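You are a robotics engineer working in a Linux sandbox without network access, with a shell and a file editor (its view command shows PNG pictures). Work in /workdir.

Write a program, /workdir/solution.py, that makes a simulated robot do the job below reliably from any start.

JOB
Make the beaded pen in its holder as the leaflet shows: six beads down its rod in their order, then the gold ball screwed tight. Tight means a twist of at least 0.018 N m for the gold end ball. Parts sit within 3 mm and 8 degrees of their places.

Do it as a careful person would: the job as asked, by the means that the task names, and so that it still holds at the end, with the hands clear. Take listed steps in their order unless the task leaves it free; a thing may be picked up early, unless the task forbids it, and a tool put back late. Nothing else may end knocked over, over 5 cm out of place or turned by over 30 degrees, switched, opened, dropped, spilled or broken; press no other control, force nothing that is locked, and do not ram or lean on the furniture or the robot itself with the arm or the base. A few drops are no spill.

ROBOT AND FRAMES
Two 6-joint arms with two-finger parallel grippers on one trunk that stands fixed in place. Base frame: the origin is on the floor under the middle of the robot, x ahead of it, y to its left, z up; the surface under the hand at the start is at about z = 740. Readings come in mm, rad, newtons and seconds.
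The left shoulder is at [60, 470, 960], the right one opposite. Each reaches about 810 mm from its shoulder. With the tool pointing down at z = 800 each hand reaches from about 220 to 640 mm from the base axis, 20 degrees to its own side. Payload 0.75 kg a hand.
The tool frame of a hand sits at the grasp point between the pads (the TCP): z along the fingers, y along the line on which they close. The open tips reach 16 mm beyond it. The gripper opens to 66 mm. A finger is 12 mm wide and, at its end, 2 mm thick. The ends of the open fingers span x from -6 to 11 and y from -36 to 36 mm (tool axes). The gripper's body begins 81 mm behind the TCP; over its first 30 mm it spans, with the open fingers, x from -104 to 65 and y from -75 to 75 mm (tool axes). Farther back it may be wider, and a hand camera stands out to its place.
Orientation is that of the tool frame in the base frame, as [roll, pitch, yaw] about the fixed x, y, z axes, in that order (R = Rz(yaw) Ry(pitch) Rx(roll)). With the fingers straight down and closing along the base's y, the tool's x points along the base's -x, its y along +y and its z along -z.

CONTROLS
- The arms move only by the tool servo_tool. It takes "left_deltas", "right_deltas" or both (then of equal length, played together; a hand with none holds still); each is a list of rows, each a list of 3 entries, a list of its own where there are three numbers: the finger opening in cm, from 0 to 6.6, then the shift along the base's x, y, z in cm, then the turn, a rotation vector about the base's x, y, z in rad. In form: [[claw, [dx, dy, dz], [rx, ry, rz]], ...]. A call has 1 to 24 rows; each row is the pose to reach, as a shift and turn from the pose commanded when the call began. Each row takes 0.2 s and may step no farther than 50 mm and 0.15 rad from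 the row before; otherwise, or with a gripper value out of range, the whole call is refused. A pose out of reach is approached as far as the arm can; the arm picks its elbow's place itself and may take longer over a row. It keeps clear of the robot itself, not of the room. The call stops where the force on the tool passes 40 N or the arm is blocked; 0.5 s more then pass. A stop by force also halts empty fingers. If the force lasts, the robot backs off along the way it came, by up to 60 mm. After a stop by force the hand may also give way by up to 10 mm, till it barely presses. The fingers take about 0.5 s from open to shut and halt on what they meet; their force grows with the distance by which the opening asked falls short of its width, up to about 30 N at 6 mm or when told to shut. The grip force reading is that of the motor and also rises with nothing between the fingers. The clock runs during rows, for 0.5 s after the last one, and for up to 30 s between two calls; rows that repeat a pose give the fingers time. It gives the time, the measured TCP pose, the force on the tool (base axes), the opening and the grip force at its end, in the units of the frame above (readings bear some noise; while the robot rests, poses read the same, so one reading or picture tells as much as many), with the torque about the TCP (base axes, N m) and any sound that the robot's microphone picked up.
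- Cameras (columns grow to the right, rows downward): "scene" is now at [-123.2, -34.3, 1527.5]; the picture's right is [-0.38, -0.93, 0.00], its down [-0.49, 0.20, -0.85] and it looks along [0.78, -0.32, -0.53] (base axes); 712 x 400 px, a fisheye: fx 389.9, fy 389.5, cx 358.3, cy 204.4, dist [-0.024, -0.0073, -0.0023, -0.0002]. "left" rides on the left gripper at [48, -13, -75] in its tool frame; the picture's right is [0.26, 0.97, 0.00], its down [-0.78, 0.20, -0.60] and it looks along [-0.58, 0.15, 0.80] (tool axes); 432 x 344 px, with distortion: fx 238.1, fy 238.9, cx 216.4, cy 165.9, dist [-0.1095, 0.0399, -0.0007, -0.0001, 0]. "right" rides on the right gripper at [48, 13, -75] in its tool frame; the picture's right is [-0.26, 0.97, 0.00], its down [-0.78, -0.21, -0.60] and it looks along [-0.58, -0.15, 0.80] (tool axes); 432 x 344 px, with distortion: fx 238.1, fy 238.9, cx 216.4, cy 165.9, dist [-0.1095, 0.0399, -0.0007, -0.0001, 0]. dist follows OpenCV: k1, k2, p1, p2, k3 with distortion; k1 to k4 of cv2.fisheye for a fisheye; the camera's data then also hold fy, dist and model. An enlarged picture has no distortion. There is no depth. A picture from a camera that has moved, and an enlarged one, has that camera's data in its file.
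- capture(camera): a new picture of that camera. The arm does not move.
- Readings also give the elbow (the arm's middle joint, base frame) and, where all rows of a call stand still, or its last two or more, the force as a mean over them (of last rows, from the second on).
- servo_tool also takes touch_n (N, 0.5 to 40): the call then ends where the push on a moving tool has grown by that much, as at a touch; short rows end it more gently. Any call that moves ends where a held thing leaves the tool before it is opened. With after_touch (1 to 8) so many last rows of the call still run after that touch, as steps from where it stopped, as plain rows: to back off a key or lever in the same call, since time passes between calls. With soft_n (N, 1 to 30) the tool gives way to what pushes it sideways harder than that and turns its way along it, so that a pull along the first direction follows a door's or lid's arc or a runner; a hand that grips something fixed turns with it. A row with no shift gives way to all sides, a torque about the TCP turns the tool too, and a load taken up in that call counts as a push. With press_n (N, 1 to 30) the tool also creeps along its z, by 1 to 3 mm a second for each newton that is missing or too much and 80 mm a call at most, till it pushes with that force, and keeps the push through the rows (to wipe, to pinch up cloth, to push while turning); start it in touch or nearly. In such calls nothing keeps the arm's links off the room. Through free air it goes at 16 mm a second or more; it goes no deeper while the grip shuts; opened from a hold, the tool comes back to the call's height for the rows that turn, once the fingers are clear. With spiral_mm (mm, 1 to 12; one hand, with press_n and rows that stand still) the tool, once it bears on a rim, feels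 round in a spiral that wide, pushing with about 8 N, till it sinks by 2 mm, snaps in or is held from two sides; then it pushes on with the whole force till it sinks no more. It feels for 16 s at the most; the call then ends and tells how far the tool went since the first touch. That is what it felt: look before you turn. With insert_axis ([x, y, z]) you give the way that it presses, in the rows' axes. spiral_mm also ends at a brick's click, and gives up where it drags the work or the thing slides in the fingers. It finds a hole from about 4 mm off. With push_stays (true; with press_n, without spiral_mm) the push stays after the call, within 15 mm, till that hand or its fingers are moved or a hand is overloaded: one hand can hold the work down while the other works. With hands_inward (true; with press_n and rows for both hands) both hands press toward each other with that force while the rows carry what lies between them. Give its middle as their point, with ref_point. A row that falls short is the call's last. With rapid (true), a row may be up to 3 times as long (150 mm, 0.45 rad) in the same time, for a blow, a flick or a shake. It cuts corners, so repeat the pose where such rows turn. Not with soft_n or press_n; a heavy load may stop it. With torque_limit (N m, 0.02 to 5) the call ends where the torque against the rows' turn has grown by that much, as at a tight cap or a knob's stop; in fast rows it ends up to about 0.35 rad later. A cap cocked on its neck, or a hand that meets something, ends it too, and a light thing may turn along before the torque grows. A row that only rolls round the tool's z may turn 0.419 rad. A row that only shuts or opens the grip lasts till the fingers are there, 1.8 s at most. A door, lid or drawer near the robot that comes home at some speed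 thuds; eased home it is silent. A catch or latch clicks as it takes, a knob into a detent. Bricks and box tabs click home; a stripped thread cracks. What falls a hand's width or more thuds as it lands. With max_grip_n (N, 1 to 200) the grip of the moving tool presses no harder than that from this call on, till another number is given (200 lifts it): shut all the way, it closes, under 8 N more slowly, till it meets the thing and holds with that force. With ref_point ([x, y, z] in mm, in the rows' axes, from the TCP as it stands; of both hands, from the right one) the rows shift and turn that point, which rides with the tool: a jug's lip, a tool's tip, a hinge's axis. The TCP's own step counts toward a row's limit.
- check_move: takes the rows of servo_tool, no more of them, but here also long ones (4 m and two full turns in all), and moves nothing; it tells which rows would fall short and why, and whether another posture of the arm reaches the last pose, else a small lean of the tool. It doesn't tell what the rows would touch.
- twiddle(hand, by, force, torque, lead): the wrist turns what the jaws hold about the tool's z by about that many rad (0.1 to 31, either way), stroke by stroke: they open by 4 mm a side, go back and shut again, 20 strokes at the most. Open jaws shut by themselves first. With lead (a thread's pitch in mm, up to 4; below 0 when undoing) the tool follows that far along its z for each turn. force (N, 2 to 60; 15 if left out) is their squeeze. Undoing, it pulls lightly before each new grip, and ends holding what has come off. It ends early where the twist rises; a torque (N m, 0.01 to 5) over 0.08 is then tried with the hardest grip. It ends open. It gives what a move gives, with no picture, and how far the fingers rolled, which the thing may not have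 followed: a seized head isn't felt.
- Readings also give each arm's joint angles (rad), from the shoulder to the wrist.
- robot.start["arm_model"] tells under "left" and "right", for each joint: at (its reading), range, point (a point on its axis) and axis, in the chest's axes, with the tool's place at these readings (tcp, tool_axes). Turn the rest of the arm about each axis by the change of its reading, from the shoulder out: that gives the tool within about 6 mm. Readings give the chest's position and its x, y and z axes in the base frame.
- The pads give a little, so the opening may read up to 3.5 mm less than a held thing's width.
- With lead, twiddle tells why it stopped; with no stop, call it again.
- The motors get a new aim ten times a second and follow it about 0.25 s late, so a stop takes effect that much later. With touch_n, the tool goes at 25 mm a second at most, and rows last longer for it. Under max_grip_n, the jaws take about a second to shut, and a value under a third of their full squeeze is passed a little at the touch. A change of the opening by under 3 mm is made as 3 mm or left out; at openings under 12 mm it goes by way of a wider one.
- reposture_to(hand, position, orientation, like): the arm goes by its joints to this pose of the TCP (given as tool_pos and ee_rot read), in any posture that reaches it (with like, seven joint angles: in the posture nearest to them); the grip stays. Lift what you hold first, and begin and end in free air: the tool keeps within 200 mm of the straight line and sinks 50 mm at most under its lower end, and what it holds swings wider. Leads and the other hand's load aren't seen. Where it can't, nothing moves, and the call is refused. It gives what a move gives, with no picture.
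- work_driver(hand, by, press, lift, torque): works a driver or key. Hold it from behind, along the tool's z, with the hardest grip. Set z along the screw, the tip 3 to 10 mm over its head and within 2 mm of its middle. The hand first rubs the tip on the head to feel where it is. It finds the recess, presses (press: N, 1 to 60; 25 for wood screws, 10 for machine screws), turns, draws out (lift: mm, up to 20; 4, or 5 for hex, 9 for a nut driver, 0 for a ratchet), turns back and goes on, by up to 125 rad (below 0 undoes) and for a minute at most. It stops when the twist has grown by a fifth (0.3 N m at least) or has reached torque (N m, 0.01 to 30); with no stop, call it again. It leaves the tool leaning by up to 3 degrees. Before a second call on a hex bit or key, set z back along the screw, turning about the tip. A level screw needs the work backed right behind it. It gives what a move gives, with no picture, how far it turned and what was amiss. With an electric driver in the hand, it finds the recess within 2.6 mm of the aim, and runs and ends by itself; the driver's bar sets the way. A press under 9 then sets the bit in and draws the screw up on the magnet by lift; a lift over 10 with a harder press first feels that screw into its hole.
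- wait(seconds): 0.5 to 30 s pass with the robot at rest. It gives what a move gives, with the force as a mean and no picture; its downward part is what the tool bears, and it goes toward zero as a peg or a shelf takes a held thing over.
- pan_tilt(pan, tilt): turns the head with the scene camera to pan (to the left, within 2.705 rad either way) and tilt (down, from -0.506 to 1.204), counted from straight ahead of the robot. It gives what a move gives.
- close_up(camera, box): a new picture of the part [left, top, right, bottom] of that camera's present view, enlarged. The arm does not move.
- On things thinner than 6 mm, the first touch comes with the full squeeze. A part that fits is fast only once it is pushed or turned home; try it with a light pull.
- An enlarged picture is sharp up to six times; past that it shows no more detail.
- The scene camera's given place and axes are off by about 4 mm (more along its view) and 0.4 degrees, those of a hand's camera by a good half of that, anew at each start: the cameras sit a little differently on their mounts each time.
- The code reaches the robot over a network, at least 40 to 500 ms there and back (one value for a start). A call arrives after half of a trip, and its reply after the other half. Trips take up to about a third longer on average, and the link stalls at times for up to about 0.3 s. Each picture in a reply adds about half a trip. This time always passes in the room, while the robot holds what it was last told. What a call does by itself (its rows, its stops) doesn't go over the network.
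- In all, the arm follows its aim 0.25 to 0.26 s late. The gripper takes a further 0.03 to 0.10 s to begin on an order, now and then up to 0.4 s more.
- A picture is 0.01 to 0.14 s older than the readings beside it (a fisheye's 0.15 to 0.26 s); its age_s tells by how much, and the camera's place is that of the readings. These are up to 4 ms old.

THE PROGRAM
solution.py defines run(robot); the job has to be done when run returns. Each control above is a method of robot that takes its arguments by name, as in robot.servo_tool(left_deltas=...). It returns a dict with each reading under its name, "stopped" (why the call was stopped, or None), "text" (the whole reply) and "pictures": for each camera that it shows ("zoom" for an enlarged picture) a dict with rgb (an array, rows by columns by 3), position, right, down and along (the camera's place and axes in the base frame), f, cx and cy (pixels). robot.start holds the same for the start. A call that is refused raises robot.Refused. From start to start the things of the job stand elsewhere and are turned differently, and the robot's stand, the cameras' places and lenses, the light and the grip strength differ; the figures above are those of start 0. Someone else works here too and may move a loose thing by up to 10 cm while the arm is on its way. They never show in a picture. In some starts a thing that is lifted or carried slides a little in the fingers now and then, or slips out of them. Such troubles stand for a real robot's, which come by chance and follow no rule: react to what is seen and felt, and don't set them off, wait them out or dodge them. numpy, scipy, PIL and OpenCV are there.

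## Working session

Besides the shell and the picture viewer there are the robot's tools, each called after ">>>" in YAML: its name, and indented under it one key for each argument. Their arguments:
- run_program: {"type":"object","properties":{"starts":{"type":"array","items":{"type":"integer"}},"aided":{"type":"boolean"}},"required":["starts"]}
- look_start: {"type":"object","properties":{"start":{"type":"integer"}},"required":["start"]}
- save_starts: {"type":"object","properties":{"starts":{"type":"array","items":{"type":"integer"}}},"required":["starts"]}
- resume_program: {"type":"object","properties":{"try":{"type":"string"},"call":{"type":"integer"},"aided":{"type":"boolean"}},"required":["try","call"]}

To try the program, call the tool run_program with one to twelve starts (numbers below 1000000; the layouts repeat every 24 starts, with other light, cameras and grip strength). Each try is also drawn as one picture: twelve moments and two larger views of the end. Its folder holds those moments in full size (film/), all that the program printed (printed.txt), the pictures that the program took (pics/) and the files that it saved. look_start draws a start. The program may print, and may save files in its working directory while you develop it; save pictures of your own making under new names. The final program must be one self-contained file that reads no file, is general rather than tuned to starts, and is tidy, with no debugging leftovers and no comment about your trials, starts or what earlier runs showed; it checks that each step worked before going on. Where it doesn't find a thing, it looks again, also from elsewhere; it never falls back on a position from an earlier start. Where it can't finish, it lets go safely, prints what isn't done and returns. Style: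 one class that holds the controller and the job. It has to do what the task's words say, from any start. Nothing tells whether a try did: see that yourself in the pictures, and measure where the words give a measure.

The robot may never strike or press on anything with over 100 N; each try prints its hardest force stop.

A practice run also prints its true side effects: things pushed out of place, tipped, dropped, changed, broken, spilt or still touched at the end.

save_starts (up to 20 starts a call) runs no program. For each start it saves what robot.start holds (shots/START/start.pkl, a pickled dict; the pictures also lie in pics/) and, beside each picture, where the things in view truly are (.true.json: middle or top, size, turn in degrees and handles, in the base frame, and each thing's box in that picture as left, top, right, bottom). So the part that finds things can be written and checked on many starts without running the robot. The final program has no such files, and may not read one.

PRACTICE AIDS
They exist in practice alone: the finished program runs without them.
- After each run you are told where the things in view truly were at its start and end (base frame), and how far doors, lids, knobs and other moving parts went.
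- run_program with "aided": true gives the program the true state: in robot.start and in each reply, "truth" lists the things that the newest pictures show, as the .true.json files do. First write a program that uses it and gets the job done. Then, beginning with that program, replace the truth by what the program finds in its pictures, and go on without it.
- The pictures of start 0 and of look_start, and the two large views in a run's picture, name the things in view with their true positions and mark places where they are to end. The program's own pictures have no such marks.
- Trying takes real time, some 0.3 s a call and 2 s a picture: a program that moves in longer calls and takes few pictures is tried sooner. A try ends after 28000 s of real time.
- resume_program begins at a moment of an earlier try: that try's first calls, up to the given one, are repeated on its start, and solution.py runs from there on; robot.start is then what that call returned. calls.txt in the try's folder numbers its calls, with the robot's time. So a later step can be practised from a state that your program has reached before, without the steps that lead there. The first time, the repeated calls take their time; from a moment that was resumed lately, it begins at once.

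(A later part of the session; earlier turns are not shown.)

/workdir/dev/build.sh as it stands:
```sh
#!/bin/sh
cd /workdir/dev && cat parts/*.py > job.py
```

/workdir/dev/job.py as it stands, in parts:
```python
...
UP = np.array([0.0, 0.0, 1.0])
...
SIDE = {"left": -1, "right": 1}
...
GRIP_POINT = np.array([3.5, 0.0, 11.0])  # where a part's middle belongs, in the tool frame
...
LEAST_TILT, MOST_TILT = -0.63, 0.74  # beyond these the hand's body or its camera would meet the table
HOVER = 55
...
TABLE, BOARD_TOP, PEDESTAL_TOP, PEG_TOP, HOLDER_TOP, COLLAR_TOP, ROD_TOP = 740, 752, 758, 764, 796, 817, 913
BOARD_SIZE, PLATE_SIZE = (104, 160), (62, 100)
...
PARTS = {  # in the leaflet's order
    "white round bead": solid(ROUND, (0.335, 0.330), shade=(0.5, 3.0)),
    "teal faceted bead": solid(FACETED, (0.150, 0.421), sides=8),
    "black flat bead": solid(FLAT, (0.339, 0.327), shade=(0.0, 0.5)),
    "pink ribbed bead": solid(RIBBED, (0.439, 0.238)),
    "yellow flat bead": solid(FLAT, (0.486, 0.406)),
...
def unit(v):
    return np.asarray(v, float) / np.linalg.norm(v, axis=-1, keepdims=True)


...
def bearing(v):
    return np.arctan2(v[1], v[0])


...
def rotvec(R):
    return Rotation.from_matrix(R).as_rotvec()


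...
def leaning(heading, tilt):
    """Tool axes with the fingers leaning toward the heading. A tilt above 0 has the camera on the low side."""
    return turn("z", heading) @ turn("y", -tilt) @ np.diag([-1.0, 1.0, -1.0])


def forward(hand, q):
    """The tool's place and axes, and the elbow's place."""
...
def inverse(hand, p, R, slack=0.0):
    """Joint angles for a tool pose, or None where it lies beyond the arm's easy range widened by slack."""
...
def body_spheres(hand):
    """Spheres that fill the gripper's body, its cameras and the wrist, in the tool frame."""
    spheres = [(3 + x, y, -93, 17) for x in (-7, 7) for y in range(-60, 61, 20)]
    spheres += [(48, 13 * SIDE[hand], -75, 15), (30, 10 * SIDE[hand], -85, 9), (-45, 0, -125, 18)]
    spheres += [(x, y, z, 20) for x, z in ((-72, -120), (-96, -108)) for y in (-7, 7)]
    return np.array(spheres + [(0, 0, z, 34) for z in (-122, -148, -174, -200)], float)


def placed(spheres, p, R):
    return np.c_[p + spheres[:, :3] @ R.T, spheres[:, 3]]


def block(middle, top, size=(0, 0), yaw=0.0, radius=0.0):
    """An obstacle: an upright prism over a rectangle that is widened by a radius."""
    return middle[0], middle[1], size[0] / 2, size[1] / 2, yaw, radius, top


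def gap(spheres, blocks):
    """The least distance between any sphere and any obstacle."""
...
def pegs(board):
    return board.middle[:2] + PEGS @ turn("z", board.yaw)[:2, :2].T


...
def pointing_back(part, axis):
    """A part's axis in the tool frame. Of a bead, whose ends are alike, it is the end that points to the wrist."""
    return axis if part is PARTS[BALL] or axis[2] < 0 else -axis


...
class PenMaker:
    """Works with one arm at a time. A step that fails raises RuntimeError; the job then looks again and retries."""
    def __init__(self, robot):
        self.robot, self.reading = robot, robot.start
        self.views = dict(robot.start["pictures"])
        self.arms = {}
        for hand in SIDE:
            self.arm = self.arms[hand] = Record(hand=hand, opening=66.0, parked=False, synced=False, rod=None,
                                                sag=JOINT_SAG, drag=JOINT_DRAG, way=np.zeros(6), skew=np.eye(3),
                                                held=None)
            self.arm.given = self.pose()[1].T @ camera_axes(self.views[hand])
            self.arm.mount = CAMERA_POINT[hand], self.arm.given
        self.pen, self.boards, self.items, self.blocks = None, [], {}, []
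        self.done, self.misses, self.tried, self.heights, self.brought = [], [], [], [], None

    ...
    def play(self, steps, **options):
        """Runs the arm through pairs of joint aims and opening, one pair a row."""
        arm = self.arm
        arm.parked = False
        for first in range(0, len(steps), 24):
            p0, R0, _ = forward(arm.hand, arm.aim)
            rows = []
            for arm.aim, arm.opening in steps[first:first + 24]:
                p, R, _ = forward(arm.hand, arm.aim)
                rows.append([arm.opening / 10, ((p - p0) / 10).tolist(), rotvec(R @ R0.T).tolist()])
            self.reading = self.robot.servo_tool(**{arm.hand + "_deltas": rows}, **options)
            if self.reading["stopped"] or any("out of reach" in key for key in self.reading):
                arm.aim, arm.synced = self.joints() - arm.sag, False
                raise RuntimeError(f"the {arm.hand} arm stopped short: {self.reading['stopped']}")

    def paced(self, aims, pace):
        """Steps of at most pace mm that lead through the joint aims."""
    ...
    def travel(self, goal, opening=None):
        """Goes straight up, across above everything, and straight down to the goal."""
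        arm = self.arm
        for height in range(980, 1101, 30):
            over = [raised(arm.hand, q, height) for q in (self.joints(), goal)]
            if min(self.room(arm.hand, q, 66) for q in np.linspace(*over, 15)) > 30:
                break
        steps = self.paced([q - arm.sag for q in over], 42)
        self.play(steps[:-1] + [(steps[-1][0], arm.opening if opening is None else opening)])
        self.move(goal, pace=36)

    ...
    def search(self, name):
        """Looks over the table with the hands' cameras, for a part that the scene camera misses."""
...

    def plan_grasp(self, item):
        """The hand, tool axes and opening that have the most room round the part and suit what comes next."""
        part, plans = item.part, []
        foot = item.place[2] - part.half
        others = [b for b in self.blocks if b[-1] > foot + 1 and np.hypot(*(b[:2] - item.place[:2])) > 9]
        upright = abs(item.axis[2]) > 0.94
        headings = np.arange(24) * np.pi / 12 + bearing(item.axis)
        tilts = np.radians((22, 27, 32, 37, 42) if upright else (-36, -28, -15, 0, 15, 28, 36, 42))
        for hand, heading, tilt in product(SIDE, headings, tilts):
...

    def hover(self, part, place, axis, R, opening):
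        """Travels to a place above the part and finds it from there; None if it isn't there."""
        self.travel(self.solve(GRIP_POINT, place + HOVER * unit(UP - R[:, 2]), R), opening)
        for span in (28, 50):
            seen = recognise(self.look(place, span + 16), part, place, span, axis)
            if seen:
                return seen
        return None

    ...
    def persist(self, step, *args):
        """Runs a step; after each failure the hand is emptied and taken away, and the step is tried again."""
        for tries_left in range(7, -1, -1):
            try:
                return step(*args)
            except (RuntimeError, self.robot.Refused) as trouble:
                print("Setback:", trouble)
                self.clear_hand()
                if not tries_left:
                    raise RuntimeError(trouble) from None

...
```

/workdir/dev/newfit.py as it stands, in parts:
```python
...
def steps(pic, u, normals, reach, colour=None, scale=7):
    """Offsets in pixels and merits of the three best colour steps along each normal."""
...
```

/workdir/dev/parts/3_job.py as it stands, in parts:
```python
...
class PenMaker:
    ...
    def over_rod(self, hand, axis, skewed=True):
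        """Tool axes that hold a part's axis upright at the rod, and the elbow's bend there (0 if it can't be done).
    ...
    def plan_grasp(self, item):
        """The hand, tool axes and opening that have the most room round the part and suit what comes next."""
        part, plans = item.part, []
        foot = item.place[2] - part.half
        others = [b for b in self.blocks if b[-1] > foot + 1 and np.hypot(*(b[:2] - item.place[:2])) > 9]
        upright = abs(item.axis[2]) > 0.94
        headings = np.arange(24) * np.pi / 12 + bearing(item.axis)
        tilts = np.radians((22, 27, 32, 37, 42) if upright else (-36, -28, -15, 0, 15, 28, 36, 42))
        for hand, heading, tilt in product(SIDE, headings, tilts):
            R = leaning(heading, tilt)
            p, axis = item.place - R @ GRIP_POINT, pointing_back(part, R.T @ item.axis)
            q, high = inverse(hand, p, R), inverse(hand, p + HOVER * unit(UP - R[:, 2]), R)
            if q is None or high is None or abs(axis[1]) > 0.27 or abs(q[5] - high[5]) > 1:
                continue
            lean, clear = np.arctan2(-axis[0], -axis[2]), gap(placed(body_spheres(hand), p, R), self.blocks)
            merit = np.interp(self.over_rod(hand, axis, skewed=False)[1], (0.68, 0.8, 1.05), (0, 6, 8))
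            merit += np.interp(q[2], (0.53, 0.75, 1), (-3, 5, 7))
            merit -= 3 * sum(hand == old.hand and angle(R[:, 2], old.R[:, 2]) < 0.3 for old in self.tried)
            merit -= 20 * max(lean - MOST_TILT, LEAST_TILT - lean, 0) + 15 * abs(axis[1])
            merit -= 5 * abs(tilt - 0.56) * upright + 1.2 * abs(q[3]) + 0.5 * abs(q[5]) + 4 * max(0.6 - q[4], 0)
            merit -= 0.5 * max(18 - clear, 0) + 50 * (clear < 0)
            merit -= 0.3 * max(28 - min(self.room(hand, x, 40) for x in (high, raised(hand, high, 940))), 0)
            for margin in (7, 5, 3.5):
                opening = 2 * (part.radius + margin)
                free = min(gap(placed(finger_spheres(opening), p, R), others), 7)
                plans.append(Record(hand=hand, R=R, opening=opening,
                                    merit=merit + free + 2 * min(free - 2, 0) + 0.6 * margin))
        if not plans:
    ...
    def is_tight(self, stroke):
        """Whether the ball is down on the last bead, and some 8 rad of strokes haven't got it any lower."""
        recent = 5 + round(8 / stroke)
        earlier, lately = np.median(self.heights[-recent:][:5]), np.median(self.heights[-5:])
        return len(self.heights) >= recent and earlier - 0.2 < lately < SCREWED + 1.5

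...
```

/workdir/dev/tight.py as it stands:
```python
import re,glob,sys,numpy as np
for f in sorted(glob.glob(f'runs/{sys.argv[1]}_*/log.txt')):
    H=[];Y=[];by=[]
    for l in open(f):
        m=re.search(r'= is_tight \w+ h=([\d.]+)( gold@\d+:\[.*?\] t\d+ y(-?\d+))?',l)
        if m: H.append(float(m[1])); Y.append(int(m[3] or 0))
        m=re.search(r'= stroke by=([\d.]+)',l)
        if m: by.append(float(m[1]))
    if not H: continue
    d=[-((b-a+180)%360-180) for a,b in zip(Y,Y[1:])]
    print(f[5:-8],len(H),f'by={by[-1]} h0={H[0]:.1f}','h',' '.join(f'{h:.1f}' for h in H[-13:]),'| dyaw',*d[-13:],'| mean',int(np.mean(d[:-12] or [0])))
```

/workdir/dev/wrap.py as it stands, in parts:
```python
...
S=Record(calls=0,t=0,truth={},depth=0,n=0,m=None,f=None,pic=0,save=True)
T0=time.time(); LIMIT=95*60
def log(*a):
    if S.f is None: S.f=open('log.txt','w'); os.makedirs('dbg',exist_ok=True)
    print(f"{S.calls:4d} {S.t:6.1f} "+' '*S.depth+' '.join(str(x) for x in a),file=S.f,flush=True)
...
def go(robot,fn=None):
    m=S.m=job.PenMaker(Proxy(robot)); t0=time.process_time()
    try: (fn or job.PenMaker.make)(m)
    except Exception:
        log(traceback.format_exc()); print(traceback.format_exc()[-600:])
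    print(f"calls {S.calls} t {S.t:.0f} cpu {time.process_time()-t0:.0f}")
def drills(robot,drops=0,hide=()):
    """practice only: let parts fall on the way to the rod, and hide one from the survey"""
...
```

View /tmp/m1.png

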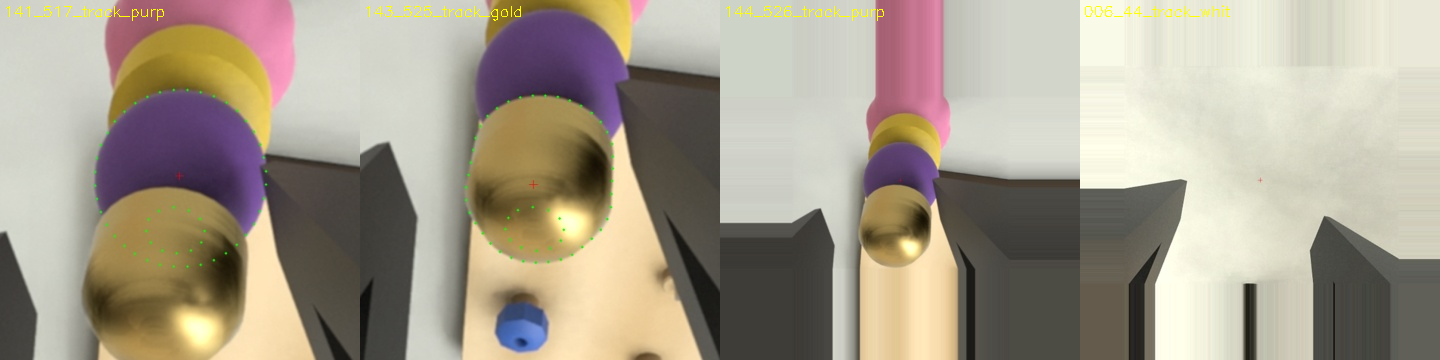

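```bash
cd /workdir && cat > dev/cover.py <<'E'
import sys,pickle,time; sys.path.insert(0,'/workdir/dev')
import job; from job import *
def maker(pen,boards=()):
    m=PenMaker.__new__(PenMaker); m.arms={h:Record(hand=h,rod=None) for h in SIDE}; m.tried=[]; m.misses=[]
    m.pen=Record(middle=np.array([*pen,745.]),yaw=0); x,y=pen
    m.blocks=[block((x, y), TABLE, radius=2000), block((x, y), TABLE + 5, PLATE_SIZE, 0),block((x, y), HOLDER_TOP, radius=20), block((x, y), ROD_TOP + 14, radius=12),block((0, 0), 830, (380, 1300)),block((860, y), 1005, (300, 700))]
    m.blocks += [block((x + 80, y + side * 560), 800, (260, 330)) for side in (-1, 1)]
    for bx,by,yaw in boards:
        b=Record(middle=np.array([bx,by,752.]),yaw=yaw); m.blocks.append(block(b.middle, BOARD_TOP, BOARD_SIZE, yaw)); m.blocks+=[block(p,PEG_TOP,radius=5) for p in pegs(b)]
    return m
def plan(m,name,place,axis):
    it=Record(name=name,part=PARTS[name],place=np.array([*place,740+PARTS[name].half]),axis=unit(axis))
    try: return m.plan_grasp(it),it
    except RuntimeError: return None,it
if __name__=='__main__':
    m=maker((525,10),[(525,195,0),(520,-191,0.45)])
    for ax in ([0,0,1],[-.79,.62,0]):
        t=time.time(); p,it=plan(m,'yellow flat bead',(608,-17),ax)
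        print(p and (p.hand,round(np.degrees(bearing(-p.R[:,0]))),round(np.degrees(np.arcsin(-p.R[2,0]))),round(p.merit,1),(p.R.T@it.axis).round(2)),round(time.time()-t,1))
    rng=np.random.default_rng(0)
    for x in range(700,200,-35):
        row=[]
        for y in range(250,-251,-50):
            s=''
            for ax in ([0,0,1],[1,0,0],[.7,.7,0],[0,1,0]):
                p,it=plan(m,'yellow flat bead',(x,y),ax)
                c=p and gap(placed(body_spheres(p.hand),it.place-p.R@GRIP_POINT,p.R),m.blocks)
                s+='-' if not p else 'x' if c<0 else 'o' if c<8 else '#'
            row.append(s)
        print(x,*row,flush=True)
E
time python3 dev/cover.py; grep -h "drill drop" -A12 runs/029_*/log.txt | grep "is_on" | sed -E 's/.*is_on//' | cut -c1-70
```

```text
('right', 45, 42, np.float64(11.7), array([-0.67,  0.  , -0.74])) 0.0
None 0.0
700 xo-- xo-- x--- ---- ---- ---- ---- ---- x-x- xoo- x#o-
665 ##ox ##-- #o-- ##-- ---- ---- ---- ###- ###- #o#- ###x
630 #### #### ##-# ##-- #--- ---- #-#- ##o- #### #### ####
595 #### #### #### ##-# #x-# x-x- #x## #### #### #### ####
560 #### #### #### ##-# #o-o xx#o ##o# #### #### #### ####
525 #### #### #### #### ##xo xooo ###o #### #### #### ####
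490 #### #### #### #### #### ###o #### #### #### #### ####
455 #### #### #### #### #### #### #### #### #### #### ####
420 #### #### #### #### #### #### #### #### #### #### ####
385 #### #### #### #### #### #### #### #### #### #o## ##o#
350 #### #### #### #### #### #### #### #### #### #o## ####
315 #### #### #### #### #### #### #### #### #### #### ####
280 #### #### #### #### #### #### #### #### #### #### ####
245 ###o ###o ###o ###o ###o ###o ###o ###o ###o ###o ###o
210 ###o ###o ###o ###o ###o ###o ###o ###o ###o ###o ###o
 whit False whit@57:[346.0, 52.0, 749.0] t137 y18
 pink False pink@264:[674.0, 626.0, 751.0] t68 y-43
 pink False pink@229:[618.0, 178.0, 751.0] t0 y-121
 yell False yell@295:[504.0, 135.0, 750.0] t0 y-60
 pink False pink@176:[547.0, 115.0, 751.0] t0 y23
 gold False gold@320:[352.0, 150.0, 748.0] t90 y46
 yell False yell@225:[394.0, -54.0, 754.0] t122 y116
 gold False gold@331:[322.0, -23.0, 748.0] t180 y178
 teal False teal@152:[531.0, 120.0, 749.0] t12 y-45
 blac False blac@241:[572.0, -132.0, 757.0] t180 y6
 whit False whit@61:[533.0, 102.0, 748.0] t0 y-41
 teal False teal@123:[375.0, 40.0, 747.0] t180 y-3
 teal False teal@125:[184.0, 6.0, 750.0] t90 y-145
 whit False whit@56:[438.0, -17.0, 749.0] t90 y-81
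 yell False yell@310:[523.0, 1.0, 745.0] t0 y-65
real	1m0.621s
user	1m0.567s
sys	0m0.077s
```

```bash
cd /workdir && python3 - <<'E'
p='dev/parts/3_job.py'; s=open(p).read()
a=s.index('        headings = np.arange(24) * np.pi / 12'); b=s.index('            merit = np.interp(self.over_rod(hand, axis, skewed=False)')
s=s[:a]+'''        headings = np.arange(48) * np.pi / 24 + bearing(item.axis)
        tilts = np.radians((22, 27, 32, 37, 42, 47) if upright else (-36, -28, -15, 0, 15, 28, 36, 42, 47))
        for hand, heading, tilt in product(SIDE, headings, tilts):
            R = leaning(heading, tilt)
            p, axis = item.place - R @ GRIP_POINT, pointing_back(part, R.T @ item.axis)
            q, high = inverse(hand, p, R, slack=0.3), inverse(hand, p + HOVER * unit(UP - R[:, 2]), R)
            lean, clear = np.arctan2(-axis[0], -axis[2]), gap(placed(body_spheres(hand), p, R), self.blocks)
            if q is None or high is None or abs(q[5] - high[5]) > 1 or clear < -5:
                continue
'''+s[b:]
s=s.replace('''            merit -= 20 * max(lean - MOST_TILT, LEAST_TILT - lean, 0) + 15 * abs(axis[1])
''','''            merit -= 20 * max(lean - MOST_TILT, LEAST_TILT - lean, 0) * (abs(axis[1]) < 0.9) + 8 * (tilt > MOST_TILT)
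            merit -= np.interp(abs(axis[1]), (0, 0.25, 0.35, 0.92, 1), (0, 4, 45, 45, 30))  # a grip askew or end to end
''')
s=s.replace("merit += np.interp(q[2], (0.53, 0.75, 1), (-3, 5, 7))","merit += np.interp(q[2], (0.47, 0.53, 0.75, 1), (-10, -3, 5, 7))")
s=s.replace("recent = 5 + round(8 / stroke)","recent = 5 + round(10 / stroke)").replace("some 8 rad","some 10 rad")
open(p,'w').write(s)
E
sh dev/build.sh; time python3 dev/cover.py
```

```text
('right', 52, 42, np.float64(19.4), array([-0.67,  0.  , -0.74])) 0.1
('right', 52, 42, np.float64(-18.4), array([ 0.,  1., -0.])) 0.2
700 #ooo ###o #### ---- ---- ---- ---- ---- ##o# ##o# o#o#
665 #oo# #o## #### #### ---- ---- ---- #### #### #o## ####
630 #oo# #o## #o## #o## #### ---- #### ##o# #oo# #o## ####
595 #### #### #### #### #### #### #### #### #### #### ####
560 #### #### #### #### #o#o oo#o #oo# #### #### #### ####
525 #### #### #### #### ###o xooo ###o #### #### #### ####
490 #### #### #### #### #### ###o #### #### #### #### ####
455 #### #### #### #### #### #### #### #### #### #### ####
420 #### #### #### #### #### #### #### #### #### #### ####
385 #### #o## #### #### #### #### #### #### #### #o## #o##
350 #### #### #### #### #### #### #### #### #### #### #o##
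315 #### #### #### #### #### #### #### #### #### #### ####
280 #### #### #### #### #### #### #### #### #### #### ####
245 ###o ###o ###o ###o ###o ###o ###o ###o ###o ###o ###o
210 #### #### #### #### #### #### #### #### #### #### ####
real	4m12.223s
user	4m12.191s
sys	0m0.123s
```

```bash
cd /workdir && grep -h " fingers \[" runs/0{27,29,30}_*/log.txt | awk '{print $NF}' | sort -n | tr '\n' ' '; echo; grep -h "rod #.*merit" runs/030_*/log.txt | sed -E 's/.*merit=([0-9.]+).*/\1/' | sort -n | awk '{a[NR]=$1} END{print NR,a[1],a[2],a[3],a[int(NR*.05)],a[int(NR/2)]}'; grep -c "NONE" runs/030_*/log.txt | tr '\n' ' '; echo; grep -h "is_caught" runs/030_*/log.txt | awk '{print $5}' | sort | uniq -c
python3 - <<'E'
def sub(p,pairs):
    s=open(p).read()
    for a,b in pairs:
        assert s.count(a)>=1,(p,a)
        s=s.replace(a,b)
    open(p,'w').write(s)
sub('dev/parts/3_job.py',[
('''            for arm.aim, arm.opening in steps[first:first + 24]:
                p, R, _ = forward(arm.hand, arm.aim)
                rows.append([arm.opening / 10, ((p - p0) / 10).tolist(), rotvec(R @ R0.T).tolist()])
            self.reading = self.robot.servo_tool(**{arm.hand + "_deltas": rows}, **options)
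''','''            for aim, opening in steps[first:first + 24]:
                p, R, _ = forward(arm.hand, aim)
                rows.append([opening / 10, ((p - p0) / 10).tolist(), rotvec(R @ R0.T).tolist()])
            self.reading = self.robot.servo_tool(**{arm.hand + "_deltas": rows}, **options)
            arm.aim, arm.opening = aim, opening
'''),
('''        steps = self.paced([q - arm.sag for q in over], 42)
''','''        steps = self.paced([q - arm.sag for q in over], 24 if arm.held else 42)
'''),
('except (RuntimeError, self.robot.Refused) as trouble','except self.troubles as trouble'),
('''        self.views = dict(robot.start["pictures"])
''','''        self.troubles = RuntimeError, ValueError, cv2.error, robot.Refused
        self.views = dict(robot.start["pictures"])
'''),
])
E
sh dev/build.sh; awk 'length>120{print FILENAME": "FNR": "length}' dev/job.py
```

```text
0.90 0.91 0.92 0.92 0.93 0.93 0.93 0.93 0.94 0.94 0.94 0.94 0.94 0.94 0.94 0.95 0.95 0.95 0.95 0.95 0.95 0.95 0.96 0.96 0.96 0.96 0.96 0.96 0.96 0.96 0.96 0.96 0.96 0.96 0.96 0.97 0.97 0.97 0.97 0.97 0.97 0.97 0.97 0.97 0.97 0.97 0.97 0.97 0.97 0.97 0.97 0.97 0.98 0.98 0.98 0.98 
280 1.75 1.77 1.86 2.04 2.76
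runs/030_start24/log.txt:2 runs/030_start25/log.txt:0 runs/030_start26/log.txt:4 runs/030_start27/log.txt:0 runs/030_start28/log.txt:3 runs/030_start29/log.txt:0 runs/030_start30/log.txt:1 runs/030_start31/log.txt:0 runs/030_start32/log.txt:1 runs/030_start33/log.txt:1 runs/030_start34/log.txt:2 runs/030_start35/log.txt:4 
      6 False
     81 True
```

```bash
cd /workdir && for f in runs/030_*/log.txt; do grep -v "= move" $f | grep -B7 "is_caught False" | grep -E "= align|is_caught|= inspect" | cut -c1-175 | sed "s/^/$(echo $f | cut -c15-16) /"; done; grep -h "rod #.*NONE" runs/030_*/log.txt
```

```text
26  178  250.3    = inspect c=[3.7 0.0 6.8] lean=39.7 side=1.0 op=22.0 pink@178:[527.0, 6.0, 931.0] t0 y20
26  178  250.3   = align tip=[528.3 10.6 919.1] off=[-0.3 -0.6 9.7] elbow=1.147 pink@178:[525.0, 10.0, 829.0] t1 y-90 pink@178:[527.0, 6.0, 931.0] t0 y20
26  182  254.9   = inspect c=[3.7 0.0 6.8] lean=39.8 side=1.0 op=22.0 pink@182:[530.0, 4.0, 923.0] t2 y20
26  182  254.9   = is_caught False went=[3.0 -2.6 1.4]
26  190  263.5    = inspect c=[3.7 0.0 6.8] lean=39.5 side=1.1 op=22.0 pink@190:[527.0, 8.0, 930.0] t0 y21
26  190  263.5   = align tip=[528.4 10.5 919.0] off=[-1.0 0.1 7.9] elbow=1.157 pink@190:[525.0, 10.0, 829.0] t1 y-90 pink@190:[527.0, 8.0, 930.0] t0 y21
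26  194  268.6   = inspect c=[3.7 0.0 6.8] lean=39.7 side=1.1 op=22.0 pink@194:[533.0, 4.0, 923.0] t2 y21
26  194  268.6   = is_caught False went=[5.6 -2.6 1.5]
30  185  244.0    = inspect c=[5.4 -0.0 10.8] lean=24.1 side=2.3 op=23.0 pink@185:[476.0, -39.0, 932.0] t1 y60
30  185  244.0   = align tip=[475.6 -36.9 911.0] off=[-0.3 -0.8 9.6] elbow=1.075 pink@185:[475.0, -40.0, 829.0] t0 y-90 pink@185:[476.0, -39.0, 932.0] t1 y60
30  189  248.3   = inspect c=[5.5 -0.0 9.8] lean=33.5 side=1.9 op=21.9 pink@189:[480.0, -37.0, 923.0] t7 y69
30  189  248.3   = is_caught False went=[2.4 1.4 -0.1]
31  316  438.2    = inspect c=[3.0 -0.1 12.1] lean=40.4 side=1.8 op=17.0 purp@316:[475.0, -141.0, 930.0] t1 y10
31  316  438.2   = align tip=[475.7 -144.2 913.6] off=[0.5 1.2 8.5] elbow=1.854 pink@316:[475.0, -141.0, 829.0] t1 y-90 purp@316:[475.0, -141.0, 930.0] t1 y10
31  322  445.6   = inspect c=[3.0 -0.1 12.2] lean=40.7 side=1.8 op=16.9 purp@322:[479.0, -138.0, 921.0] t1 y10
31  322  445.6   = is_caught False went=[4.0 3.8 -0.4]
32   99  134.0   = align tip=[476.4 61.0 910.1] off=[0.5 -0.1 10.7] elbow=1.197 pink@99:[475.0, 60.0, 829.0] t0 y-90 teal@99:[476.0, 59.0, 929.0] t1 y131
32  108  144.9   = inspect c=[3.8 0.1 8.5] lean=39.7 side=-0.8 op=18.9 teal@108:[478.0, 57.0, 919.0] t15 y112
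32  108  144.9   = is_caught False went=[1.2 -0.7 1.1]
33  229  332.7    = inspect c=[3.6 0.1 10.3] lean=29.6 side=-3.6 op=23.0 pink@229:[528.0, 61.0, 930.0] t1 y37
33  229  332.7   = align tip=[526.4 58.8 906.0] off=[0.1 1.3 8.6] elbow=1.061 pink@229:[526.0, 60.0, 829.0] t1 y-90 pink@229:[528.0, 61.0, 930.0] t1 y37
33  234  339.2   = inspect c=[4.1 0.1 9.2] lean=36.1 side=-1.9 op=22.0 pink@234:[531.0, 58.0, 923.0] t5 y26
33  234  339.2   = is_caught False went=[3.0 -2.4 0.6]
 193  252.3    rod #42 NONE
 267  361.1    rod #60 NONE
  31   45.9   rod #3 NONE
 259  427.3    rod #58 NONE
```

```bash
cd /workdir && cat >> dev/wrap.py <<'E'
def faces():
    """practice only: the first part found lying is taken end to end"""
    import inspect,textwrap
    src=open(job.__file__).read(); a=src.index('    def plan_grasp'); b=src.index('    def hover')
    src=textwrap.dedent(src[a:b]); assert '(0, 4, 45, 45, 30)' in src
    ns=dict(vars(job)); exec(src.replace('(0, 4, 45, 45, 30)','(40, 44, 45, 45, 0)'),ns)
    usual,setdown=job.PenMaker.plan_grasp,job.PenMaker.set_down; st=Record(armed=True,used=False)
    def pg(self,item):
        if st.armed and abs(item.axis[2])<0.3:
            r=ns['plan_grasp'](self,item); st.used=True; log('FACES',r.hand,r.merit,r.R.T@item.axis); return r
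        return usual(self,item)
    def sd(self):
        if st.used: st.armed=False
        return setdown(self)
    job.PenMaker.plan_grasp,job.PenMaker.set_down=pg,sd
E
sed -i 's/LIMIT=95\*60/LIMIT=120*60/' dev/wrap.py
cat > solution.py <<'E'
import sys; sys.path.insert(0,'/workdir/dev')
import wrap
def run(robot):
    wrap.drills.seed=7
    wrap.drills(robot,drops=3)
    wrap.faces()
    wrap.go(robot)
E
python3 -c "
import sys; sys.path.insert(0,'dev'); import wrap; wrap.faces()"
```

```text
(no output)
```

>>> run_program:
  starts: [36,37,38,39,40,41,42,43]
  aided: true

```text
start 36: the program ran to its end; ended at 206 s after 112 calls; force stops 0; side effects: none; picture: runs/031_start36/film.png
truly, at the start (base frame, mm): teal faceted bead middle [407.0, 269.0, 747.0], turned -144.0 degrees; black flat bead middle [475.0, -222.0, 763.0], turned -112.0 degrees; pink ribbed bead middle [490.0, 28.0, 751.0], turned 138.0 degrees; yellow flat bead middle [434.0, -176.0, 763.0], turned -112.0 degrees; purple round bead middle [297.0, 32.0, 760.0], turned -121.0 degrees; gold end ball middle [407.0, -82.0, 748.0], turned 76.0 degrees; blue faceted bead middle [395.0, 107.0, 765.0], turned -105.0 degrees; bead board middle [361.0, 88.0, 752.0], turned -105.0 degrees; pink pen blank middle [475.0, -40.0, 829.0], turned -90.0 degrees; red round bead middle [393.0, -276.0, 766.0], turned -112.0 degrees; green ribbed bead middle [455.0, -272.0, 769.0], turned -112.0 degrees; bead board middle [439.0, -237.0, 752.0], turned -112.0 degrees; brown supply box middle [560.0, -540.0, 767.0], turned -94.0 degrees; leaflet middle [769.0, 48.0, 873.0], turned -103.0 degrees
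truly, at the end (base frame, mm): teal faceted bead middle [407.0, 269.0, 747.0], turned -144.0 degrees; black flat bead middle [475.0, -222.0, 763.0], turned -112.0 degrees; pink ribbed bead middle [490.0, 28.0, 751.0], turned 138.0 degrees; yellow flat bead middle [434.0, -176.0, 763.0], turned -112.0 degrees; purple round bead middle [297.0, 32.0, 760.0], turned -121.0 degrees; gold end ball middle [407.0, -82.0, 748.0], turned 76.0 degrees; white supply box middle [550.0, 460.0, 767.0], turned -87.0 degrees; green ribbed bead middle [455.0, -272.0, 769.0], turned -112.0 degrees; brown supply box middle [560.0, -540.0, 767.0], turned -94.0 degrees; bead board middle [439.0, -237.0, 752.0], turned -112.0 degrees
Setback: drill drop at row 12/13 z=[475.9 -42.9 975.9]
Setback: the white round bead isn't where it seemed to be
Setback: the white round bead isn't where it seemed to be
Setback: the white round bead isn't where it seemed to be
Setback: the white round bead isn't where it seemed to be
Setback: the white round bead is out of reach
Setback: the white round bead isn't where it seemed to be
Setback: the white round bead isn't where it seemed to be
Not done (the white round bead isn't where it seemed to be). Still to be fitted: white round bead, teal faceted bead, black flat bead, pink ribbed bead, yellow flat bead, purple round bead, gold end ball
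calls 112 t 206 cpu 89

start 37: the program ran to its end; ended at 626 s after 396 calls; force stops 0; side effects: pen bead teal on the floor; picture: runs/031_start37/film.png
truly, at the start (base frame, mm): white round bead middle [457.0, -306.0, 760.0], turned -10.0 degrees; teal faceted bead middle [429.0, -65.0, 747.0], turned -138.0 degrees; black flat bead middle [504.0, -215.0, 763.0], turned -118.0 degrees; pink ribbed bead middle [418.0, 294.0, 751.0], turned 171.0 degrees; yellow flat bead middle [467.0, -165.0, 763.0], turned -118.0 degrees; purple round bead middle [596.0, 76.0, 748.0], turned -74.0 degrees; gold end ball middle [358.0, 135.0, 748.0], turned 71.0 degrees; bead board middle [475.0, 145.0, 752.0], turned -90.0 degrees; blue faceted bead middle [503.0, 172.0, 765.0], turned -90.0 degrees; red round bead middle [416.0, -261.0, 766.0], turned -118.0 degrees; green ribbed bead middle [479.0, -263.0, 769.0], turned -118.0 degrees; bead board middle [466.0, -226.0, 752.0], turned -118.0 degrees; leaflet middle [725.0, -67.0, 873.0], turned -91.0 degrees
truly, at the end (base frame, mm): teal faceted bead middle [-174.0, -531.0, 10.0], turned 125.0 degrees; black flat bead middle [504.0, -215.0, 763.0], turned -118.0 degrees; pink ribbed bead middle [418.0, 294.0, 751.0], turned 171.0 degrees; yellow flat bead middle [467.0, -165.0, 763.0], turned -118.0 degrees; purple round bead middle [596.0, 76.0, 748.0], turned -74.0 degrees; gold end ball middle [358.0, 135.0, 748.0], turned 71.0 degrees; white supply box middle [550.0, 460.0, 767.0], turned -87.0 degrees; green ribbed bead middle [479.0, -263.0, 769.0], turned -118.0 degrees; brown supply box middle [560.0, -540.0, 767.0], turned -94.0 degrees; bead board middle [466.0, -226.0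, 752.0], turned -118.0 degrees; blue faceted bead middle [503.0, 172.0, 765.0], turned -90.0 degrees
Setback: drill drop at row 12/15 z=[446.3 -42.2 990.7]
Setback: the teal faceted bead is nowhere to be seen
Setback: the teal faceted bead is nowhere to be seen
Setback: the teal faceted bead is nowhere to be seen
Setback: the teal faceted bead is nowhere to be seen
Setback: the teal faceted bead is nowhere to be seen
Setback: the teal faceted bead is nowhere to be seen
Setback: the teal faceted bead is nowhere to be seen
Not done (the teal faceted bead is nowhere to be seen). Still to be fitted: teal faceted bead, black flat bead, pink ribbed bead, yellow flat bead, purple round bead, gold end ball
calls 396 t 626 cpu 200

start 38: the program ran to its end; ended at 1030 s after 726 calls; force stops 0; side effects: none; picture: runs/031_start38/film.png
truly, at the start (base frame, mm): white round bead middle [410.0, 124.0, 748.0], turned 125.0 degrees; black flat bead middle [569.0, -78.0, 763.0], turned -57.0 degrees; pink ribbed bead middle [405.0, 175.0, 751.0], turned 64.0 degrees; yellow flat bead middle [507.0, -86.0, 763.0], turned -57.0 degrees; bead board middle [560.0, -116.0, 752.0], turned -57.0 degrees; red round bead middle [566.0, -177.0, 766.0], turned -57.0 degrees; pink pen blank middle [525.0, 110.0, 829.0], turned -90.0 degrees; green ribbed bead middle [598.0, -124.0, 769.0], turned -57.0 degrees; white supply box middle [600.0, 610.0, 767.0], turned -87.0 degrees
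truly, at the end (base frame, mm): teal faceted bead middle [525.0, 110.0, 841.0], turned -110.0 degrees; black flat bead middle [525.0, 110.0, 854.0], turned -160.0 degrees; pink ribbed bead middle [524.0, 110.0, 869.0], turned -65.0 degrees; yellow flat bead middle [524.0, 110.0, 885.0], turned -47.0 degrees; purple round bead middle [525.0, 110.0, 898.0], turned -27.0 degrees; gold end ball middle [525.0, 110.0, 915.0], turned -101.0 degrees; brown supply box middle [610.0, -390.0, 767.0], turned -94.0 degrees; bead board middle [525.0, 295.0, 752.0], turned -90.0 degrees; white supply box middle [600.0, 610.0, 767.0], turned -87.0 degrees
Setback: drill drop at row 4/24 z=[382.6 73.3 909.3]
Setback: drill drop at row 8/12 z=[475.0 70.9 972.9]
Setback: drill drop at row 2/13 z=[576.9 146.6 863.3]
The pen is finished.
calls 726 t 1030 cpu 211

start 39: the program ran to its end; ended at 782 s after 489 calls; force stops 0; side effects: none; picture: runs/031_start39/film.png
truly, at the start (base frame, mm): white round bead middle [577.0, -146.0, 748.0], turned 84.0 degrees; black flat bead middle [543.0, -145.0, 763.0], turned -97.0 degrees; pink ribbed bead middle [563.0, 228.0, 751.0], turned -125.0 degrees; yellow flat bead middle [491.0, -112.0, 763.0], turned -97.0 degrees; purple round bead middle [581.0, 48.0, 748.0], turned 109.0 degrees; gold end ball middle [406.0, -17.0, 748.0], turned 141.0 degrees; pink pen blank middle [475.0, 60.0, 829.0], turned -90.0 degrees; red round bead middle [478.0, -219.0, 766.0], turned -97.0 degrees; green ribbed bead middle [537.0, -199.0, 769.0], turned -97.0 degrees; bead board middle [512.0, -169.0, 752.0], turned -97.0 degrees; bead board middle [475.0, 245.0, 752.0], turned -90.0 degrees
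truly, at the end (base frame, mm): black flat bead middle [861.0, -47.0, 749.0], turned 1.0 degrees; pink ribbed bead middle [563.0, 228.0, 751.0], turned -125.0 degrees; purple round bead middle [581.0, 48.0, 748.0], turned 109.0 degrees; gold end ball middle [406.0, -17.0, 748.0], turned 141.0 degrees; brown supply box middle [560.0, -440.0, 767.0], turned -94.0 degrees; white supply box middle [550.0, 560.0, 767.0], turned -87.0 degrees; bead board middle [475.0, 245.0, 752.0], turned -90.0 degrees
Setback: the part is no longer where it was seen
Setback: drill drop at row 22/34 z=[536.6 192.1 983.1]
Setback: drill drop at row 8/21 z=[538.2 -145.5 999.8]
Setback: the black flat bead is nowhere to be seen
Setback: the black flat bead is nowhere to be seen
Setback: the black flat bead is nowhere to be seen
Setback: the black flat bead is nowhere to be seen
Setback: the black flat bead is nowhere to be seen
Setback: the black flat bead is nowhere to be seen
Setback: the black flat bead is nowhere to be seen
Not done (the black flat bead is nowhere to be seen). Still to be fitted: black flat bead, pink ribbed bead, yellow flat bead, purple round bead, gold end ball
calls 489 t 782 cpu 246

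start 40: the program ran to its end; ended at 1300 s after 757 calls; force stops 0; side effects: none; picture: runs/031_start40/film.png
truly, at the start (base frame, mm): white round bead middle [545.0, 170.0, 748.0], turned 117.0 degrees; teal faceted bead middle [541.0, 237.0, 747.0], turned 178.0 degrees; black flat bead middle [422.0, -17.0, 763.0], turned -118.0 degrees; pink ribbed bead middle [448.0, 485.0, 751.0], turned -117.0 degrees; yellow flat bead middle [386.0, 33.0, 763.0], turned -118.0 degrees; gold end ball middle [442.0, 102.0, 748.0], turned 89.0 degrees; red round bead middle [335.0, -62.0, 766.0], turned -118.0 degrees; green ribbed bead middle [397.0, -65.0, 769.0], turned -118.0 degrees; pink pen blank middle [475.0, 160.0, 829.0], turned -90.0 degrees; bead board middle [385.0, -28.0, 752.0], turned -118.0 degrees; bead board middle [521.0, 345.0, 752.0], turned -110.0 degrees; blue faceted bead middle [556.0, 361.0, 765.0], turned -110.0 degrees
truly, at the end (base frame, mm): white round bead middle [475.0, 160.0, 825.0], turned 166.0 degrees; teal faceted bead middle [475.0, 160.0, 841.0], turned -148.0 degrees; black flat bead middle [475.0, 160.0, 854.0], turned 88.0 degrees; pink ribbed bead middle [475.0, 160.0, 869.0], turned 6.0 degrees; yellow flat bead middle [475.0, 160.0, 885.0], turned -124.0 degrees; purple round bead middle [475.0, 160.0, 898.0], turned -68.0 degrees; gold end ball middle [475.0, 160.0, 915.0], turned -42.0 degrees; brown supply box middle [560.0, -340.0, 767.0], turned -94.0 degrees; blue faceted bead middle [556.0, 361.0, 765.0], turned -110.0 degrees; bead board middle [521.0, 345.0, 752.0], turned -110.0 degrees; pink pen blank middle [475.0, 160.0, 829.0], turned -93.0 degrees
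Setback: the white round bead isn't where it seemed to be
Setback: the white round bead isn't where it seemed to be
Setback: the white round bead isn't where it seemed to be
Setback: drill drop at row 3/15 z=[552.4 231.9 897.9]
Setback: drill drop at row 9/15 z=[457.3 56.0 980.1]
Setback: the purple round bead isn't where it seemed to be
Setback: drill drop at row 7/23 z=[430.4 101.8 981.7]
The pen is finished.
calls 757 t 1300 cpu 229

start 41: the program ran to its end; ended at 1242 s after 870 calls; force stops 0; side effects: none; picture: runs/031_start41/film.png
truly, at the start (base frame, mm): white round bead middle [590.0, -112.0, 748.0], turned 110.0 degrees; teal faceted bead middle [381.0, -47.0, 747.0], turned -34.0 degrees; black flat bead middle [494.0, -65.0, 763.0], turned -90.0 degrees; pink ribbed bead middle [599.0, 81.0, 751.0], turned 49.0 degrees; yellow flat bead middle [438.0, -39.0, 763.0], turned -90.0 degrees; purple round bead middle [487.0, 217.0, 748.0], turned 156.0 degrees; gold end ball middle [551.0, 126.0, 748.0], turned 9.0 degrees; red round bead middle [439.0, -147.0, 766.0], turned -90.0 degrees; green ribbed bead middle [495.0, -119.0, 769.0], turned -90.0 degrees; bead board middle [467.0, -92.0, 752.0], turned -90.0 degrees; pink pen blank middle [475.0, 60.0, 829.0], turned -90.0 degrees; bead board middle [549.0, 259.0, 752.0], turned -84.0 degrees; blue faceted bead middle [574.0, 289.0, 765.0], turned -84.0 degrees; brown supply box middle [560.0, -440.0, 767.0], turned -94.0 degrees
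truly, at the end (base frame, mm): teal faceted bead middle [475.0, 60.0, 841.0], turned -27.0 degrees; black flat bead middle [475.0, 60.0, 854.0], turned -22.0 degrees; pink ribbed bead middle [475.0, 60.0, 869.0], turned 66.0 degrees; yellow flat bead middle [475.0, 60.0, 885.0], turned -115.0 degrees; purple round bead middle [475.0, 60.0, 898.0], turned 109.0 degrees; gold end ball middle [475.0, 60.0, 915.0], turned 14.0 degrees; brown supply box middle [560.0, -440.0, 767.0], turned -94.0 degrees; blue faceted bead middle [574.0, 289.0, 766.0], turned -84.0 degrees; white supply box middle [550.0, 560.0, 767.0], turned -87.0 degrees; bead board middle [549.0, 259.0, 752.0], turned -84.0 degrees
Setback: the white round bead isn't where it seemed to be
Setback: drill drop at row 10/12 z=[472.6 41.1 977.3]
Setback: drill drop at row 1/14 z=[495.4 214.7 847.4]
Setback: drill drop at row 9/12 z=[510.9 85.7 973.3]
The pen is finished.
calls 870 t 1242 cpu 235

start 42: the program ran to its end; ended at 1037 s after 704 calls; force stops 0; side effects: none; picture: runs/031_start42/film.png
truly, at the start (base frame, mm): white round bead middle [555.0, -116.0, 748.0], turned 170.0 degrees; teal faceted bead middle [601.0, 1.0, 747.0], turned 83.0 degrees; black flat bead middle [478.0, -194.0, 763.0], turned -87.0 degrees; pink ribbed bead middle [381.0, 173.0, 751.0], turned -123.0 degrees; yellow flat bead middle [420.0, -170.0, 763.0], turned -87.0 degrees; purple round bead middle [534.0, 274.0, 760.0], turned 149.0 degrees; gold end ball middle [567.0, 200.0, 748.0], turned 10.0 degrees; pink pen blank middle [475.0, 10.0, 829.0], turned -90.0 degrees; red round bead middle [426.0, -278.0, 766.0], turned -87.0 degrees; bead board middle [479.0, 206.0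, 752.0], turned -98.0 degrees; green ribbed bead middle [480.0, -248.0, 769.0], turned -87.0 degrees; blue faceted bead middle [510.0, 229.0, 765.0], turned -98.0 degrees; bead board middle [451.0, -223.0, 752.0], turned -87.0 degrees; brown supply box middle [560.0, -490.0, 767.0], turned -94.0 degrees
truly, at the end (base frame, mm): teal faceted bead middle [475.0, 10.0, 841.0], turned 100.0 degrees; black flat bead middle [475.0, 10.0, 854.0], turned 6.0 degrees; pink ribbed bead middle [475.0, 10.0, 869.0], turned -17.0 degrees; yellow flat bead middle [475.0, 10.0, 885.0], turned 87.0 degrees; purple round bead middle [475.0, 10.0, 898.0], turned -140.0 degrees; gold end ball middle [475.0, 10.0, 915.0], turned -1.0 degrees; brown supply box middle [560.0, -490.0, 767.0], turned -94.0 degrees; white supply box middle [550.0, 510.0, 767.0], turned -87.0 degrees; blue faceted bead middle [510.0, 229.0, 765.0], turned -98.0 degrees; bead board middle [450.0, -222.0, 752.0], turned -87.0 degrees; bead board middle [479.0, 206.0, 752.0], turned -98.0 degrees
Setback: drill drop at row 9/14 z=[524.2 -67.9 985.3]
Setback: drill drop at row 10/31 z=[417.9 146.7 986.6]
Setback: drill drop at row 19/26 z=[470.4 -51.6 980.9]
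The pen is finished.
calls 704 t 1037 cpu 208

start 43: the program ran to its end; ended at 1120 s after 834 calls; force stops 0; side effects: none; picture: runs/031_start43/film.png
truly, at the start (base frame, mm): white round bead middle [408.0, -31.0, 748.0], turned -99.0 degrees; teal faceted bead middle [426.0, 26.0, 747.0], turned 132.0 degrees; black flat bead middle [395.0, -184.0, 763.0], turned -67.0 degrees; pink ribbed bead middle [375.0, 176.0, 751.0], turned -136.0 degrees; yellow flat bead middle [333.0, -181.0, 763.0], turned -67.0 degrees; purple round bead middle [602.0, -159.0, 748.0], turned 8.0 degrees; gold end ball middle [486.0, 291.0, 748.0], turned 154.0 degrees; blue faceted bead middle [503.0, 172.0, 765.0], turned -90.0 degrees; bead board middle [475.0, 145.0, 752.0], turned -90.0 degrees; pink pen blank middle [475.0, -40.0, 829.0], turned -90.0 degrees; green ribbed bead middle [416.0, -234.0, 769.0], turned -67.0 degrees; red round bead middle [375.0, -281.0, 766.0], turned -67.0 degrees; bead board middle [380.0, -220.0, 752.0], turned -67.0 degrees
truly, at the end (base frame, mm): white round bead middle [475.0, -41.0, 825.0], turned -115.0 degrees; teal faceted bead middle [475.0, -41.0, 841.0], turned 130.0 degrees; pink ribbed bead middle [474.0, -41.0, 869.0], turned 66.0 degrees; yellow flat bead middle [474.0, -41.0, 885.0], turned 132.0 degrees; purple round bead middle [474.0, -41.0, 898.0], turned 26.0 degrees; gold end ball middle [474.0, -41.0, 914.0], turned -52.0 degrees; white supply box middle [550.0, 460.0, 767.0], turned -87.0 degrees; brown supply box middle [560.0, -540.0, 767.0], turned -94.0 degrees; green ribbed bead middle [415.0, -236.0, 769.0], turned -66.0 degrees; blue faceted bead middle [503.0,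 172.0, 765.0], turned -90.0 degrees; bead board middle [379.0, -223.0, 752.0], turned -66.0 degrees
Setback: drill drop at row 9/11 z=[451.3 -37.5 983.5]
Setback: drill drop at row 9/31 z=[413.3 138.5 977.6]
Setback: drill drop at row 8/30 z=[515.8 278.6 991.8]
Setback: the right arm stopped short: stopped in row 4 (right hand): the held thing left the tool; the commanded pose is now the measured one
The pen is finished.
calls 834 t 1120 cpu 218
```

```bash
cd /workdir && cat > /tmp/dr.py <<'E'
import re,glob,numpy as np
rows=[]
for f in sorted(glob.glob('runs/029_*/log.txt')+glob.glob('runs/031_*/log.txt')):
    L=open(f).read().splitlines(); last=-9
    for i,l in enumerate(L):
        m=re.search(r'drill drop at row (\S+) z=\[(.*?)\]',l)
        if m and i-last>3:
            last=i; p=np.array(m[2].split(),float)
            k=next(x for x in L[i:] if '= is_on' in x); t=re.search(r'(\w+)@(\d+):\[(.*?)\] t(\d+)',k)
            fresh=int(t[2])>=int(l.split()[0]); q=np.array(t[3].split(','),float)
            rows.append((p[2],f[5:-8],t[1],int(np.linalg.norm(q[:2]-p[:2])) if fresh else 'unseen',q.astype(int).tolist(),t[4]))
for r in sorted(rows): print(*r)
E
python3 /tmp/dr.py; for f in runs/02[5-9]_*/log.txt runs/03*/log.txt; do sed '/> tighten/,$d' $f | grep -B3 "STOPPED.*held thing" | grep -v "= move" | cut -c1-130 | sed "s|^|${f:5:11} |"; done
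```

```text
847.4 031_start41 purp 6 [489, 213, 748] 0
863.3 031_start38 gold 7 [570, 148, 748] 0
880.4 029_start1 pink 5 [618, 178, 751] 0
897.9 031_start40 teal 8 [544, 233, 747] 0
898.7 029_start3 blac 19 [572, -132, 757] 180
900.0 029_start0 whit 22 [346, 52, 749] 137
909.3 031_start38 blac 33 [414, 61, 749] 90
972.3 029_start0 pink 500 [674, 626, 751] 68
972.9 031_start38 purp 32 [452, 48, 748] 0
973.3 031_start41 gold 96 [598, 128, 748] 90
974.2 029_start2 gold 208 [322, -23, 748] 180
974.3 029_start3 teal 147 [531, 120, 749] 12
975.2 029_start5 whit 52 [533, 102, 748] 0
975.9 031_start36 whit 45 [520, -53, 748] 0
977.3 031_start41 yell 176 [580, -99, 749] 90
977.6 031_start43 pink 149 [554, 89, 752] 45
980.1 031_start40 blac 74 [477, -16, 745] 0
980.3 029_start1 yell 23 [504, 135, 750] 0
980.9 031_start42 yell 59 [507, -98, 745] 0
981.2 029_start9 yell 58 [523, 1, 745] 0
981.5 029_start2 yell unseen [394, -54, 754] 122
981.7 031_start40 gold 13 [444, 99, 748] 0
983.1 031_start39 teal 75 [612, 183, 747] 0
983.5 031_start43 whit 46 [405, -32, 748] 0
984.2 029_start11 gold 181 [352, 150, 748] 90
984.8 029_start9 whit 113 [438, -17, 749] 90
985.1 029_start11 pink 85 [547, 115, 751] 0
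985.3 031_start42 whit 54 [553, -114, 748] 0
986.6 031_start42 pink 444 [365, -295, 751] 90
990.7 031_start37 teal 789 [-174, -531, 10] 90
991.8 031_start43 gold 34 [545, 260, 748] 90
996.4 029_start7 teal 227 [184, 6, 750] 90
999.8 031_start39 blac 337 [861, -47, 749] 90
1004.9 029_start5 teal 101 [375, 40, 747] 180
027_start11  288  397.5   track #67 gold d=[0.1 0.6 0.2] tool=[3.5 0.1 10.7] axis=[-1.7 0.5]+ sc=0.82 hole=0.00 0.1s
027_start11  288  397.5   = inspect c=[3.5 0.1 10.7] lean=31.6 side=-1.7 op=15.2 gold@288:[467.0, 87.0, 786.0] t1 y-54
027_start11  288  397.5  > thread l
027_start11  289  400.4   STOPPED stopped in row 7 (left hand): the held thing left the tool; the commanded pose is now the measured one
030_start26  233  320.4   track #56 yell d=[-0.4 0.6 -0.4] tool=[5.2 -0.0 10.2] axis=[-4.0 1.6]+ sc=0.83 hole=0.79 0.1s
030_start26  233  320.4   = inspect c=[5.2 -0.0 10.2] lean=39.1 side=-3.6 op=18.2 yell@233:[467.0, -159.0, 803.0] t0 y-65
030_start26  233  320.4  > thread r
030_start26  234  322.7   STOPPED stopped in row 7 (right hand): the held thing left the tool [-0.8, 0.1, -0.6] [0.01, 0.04, -0.03] 38.0 [1.1,
```

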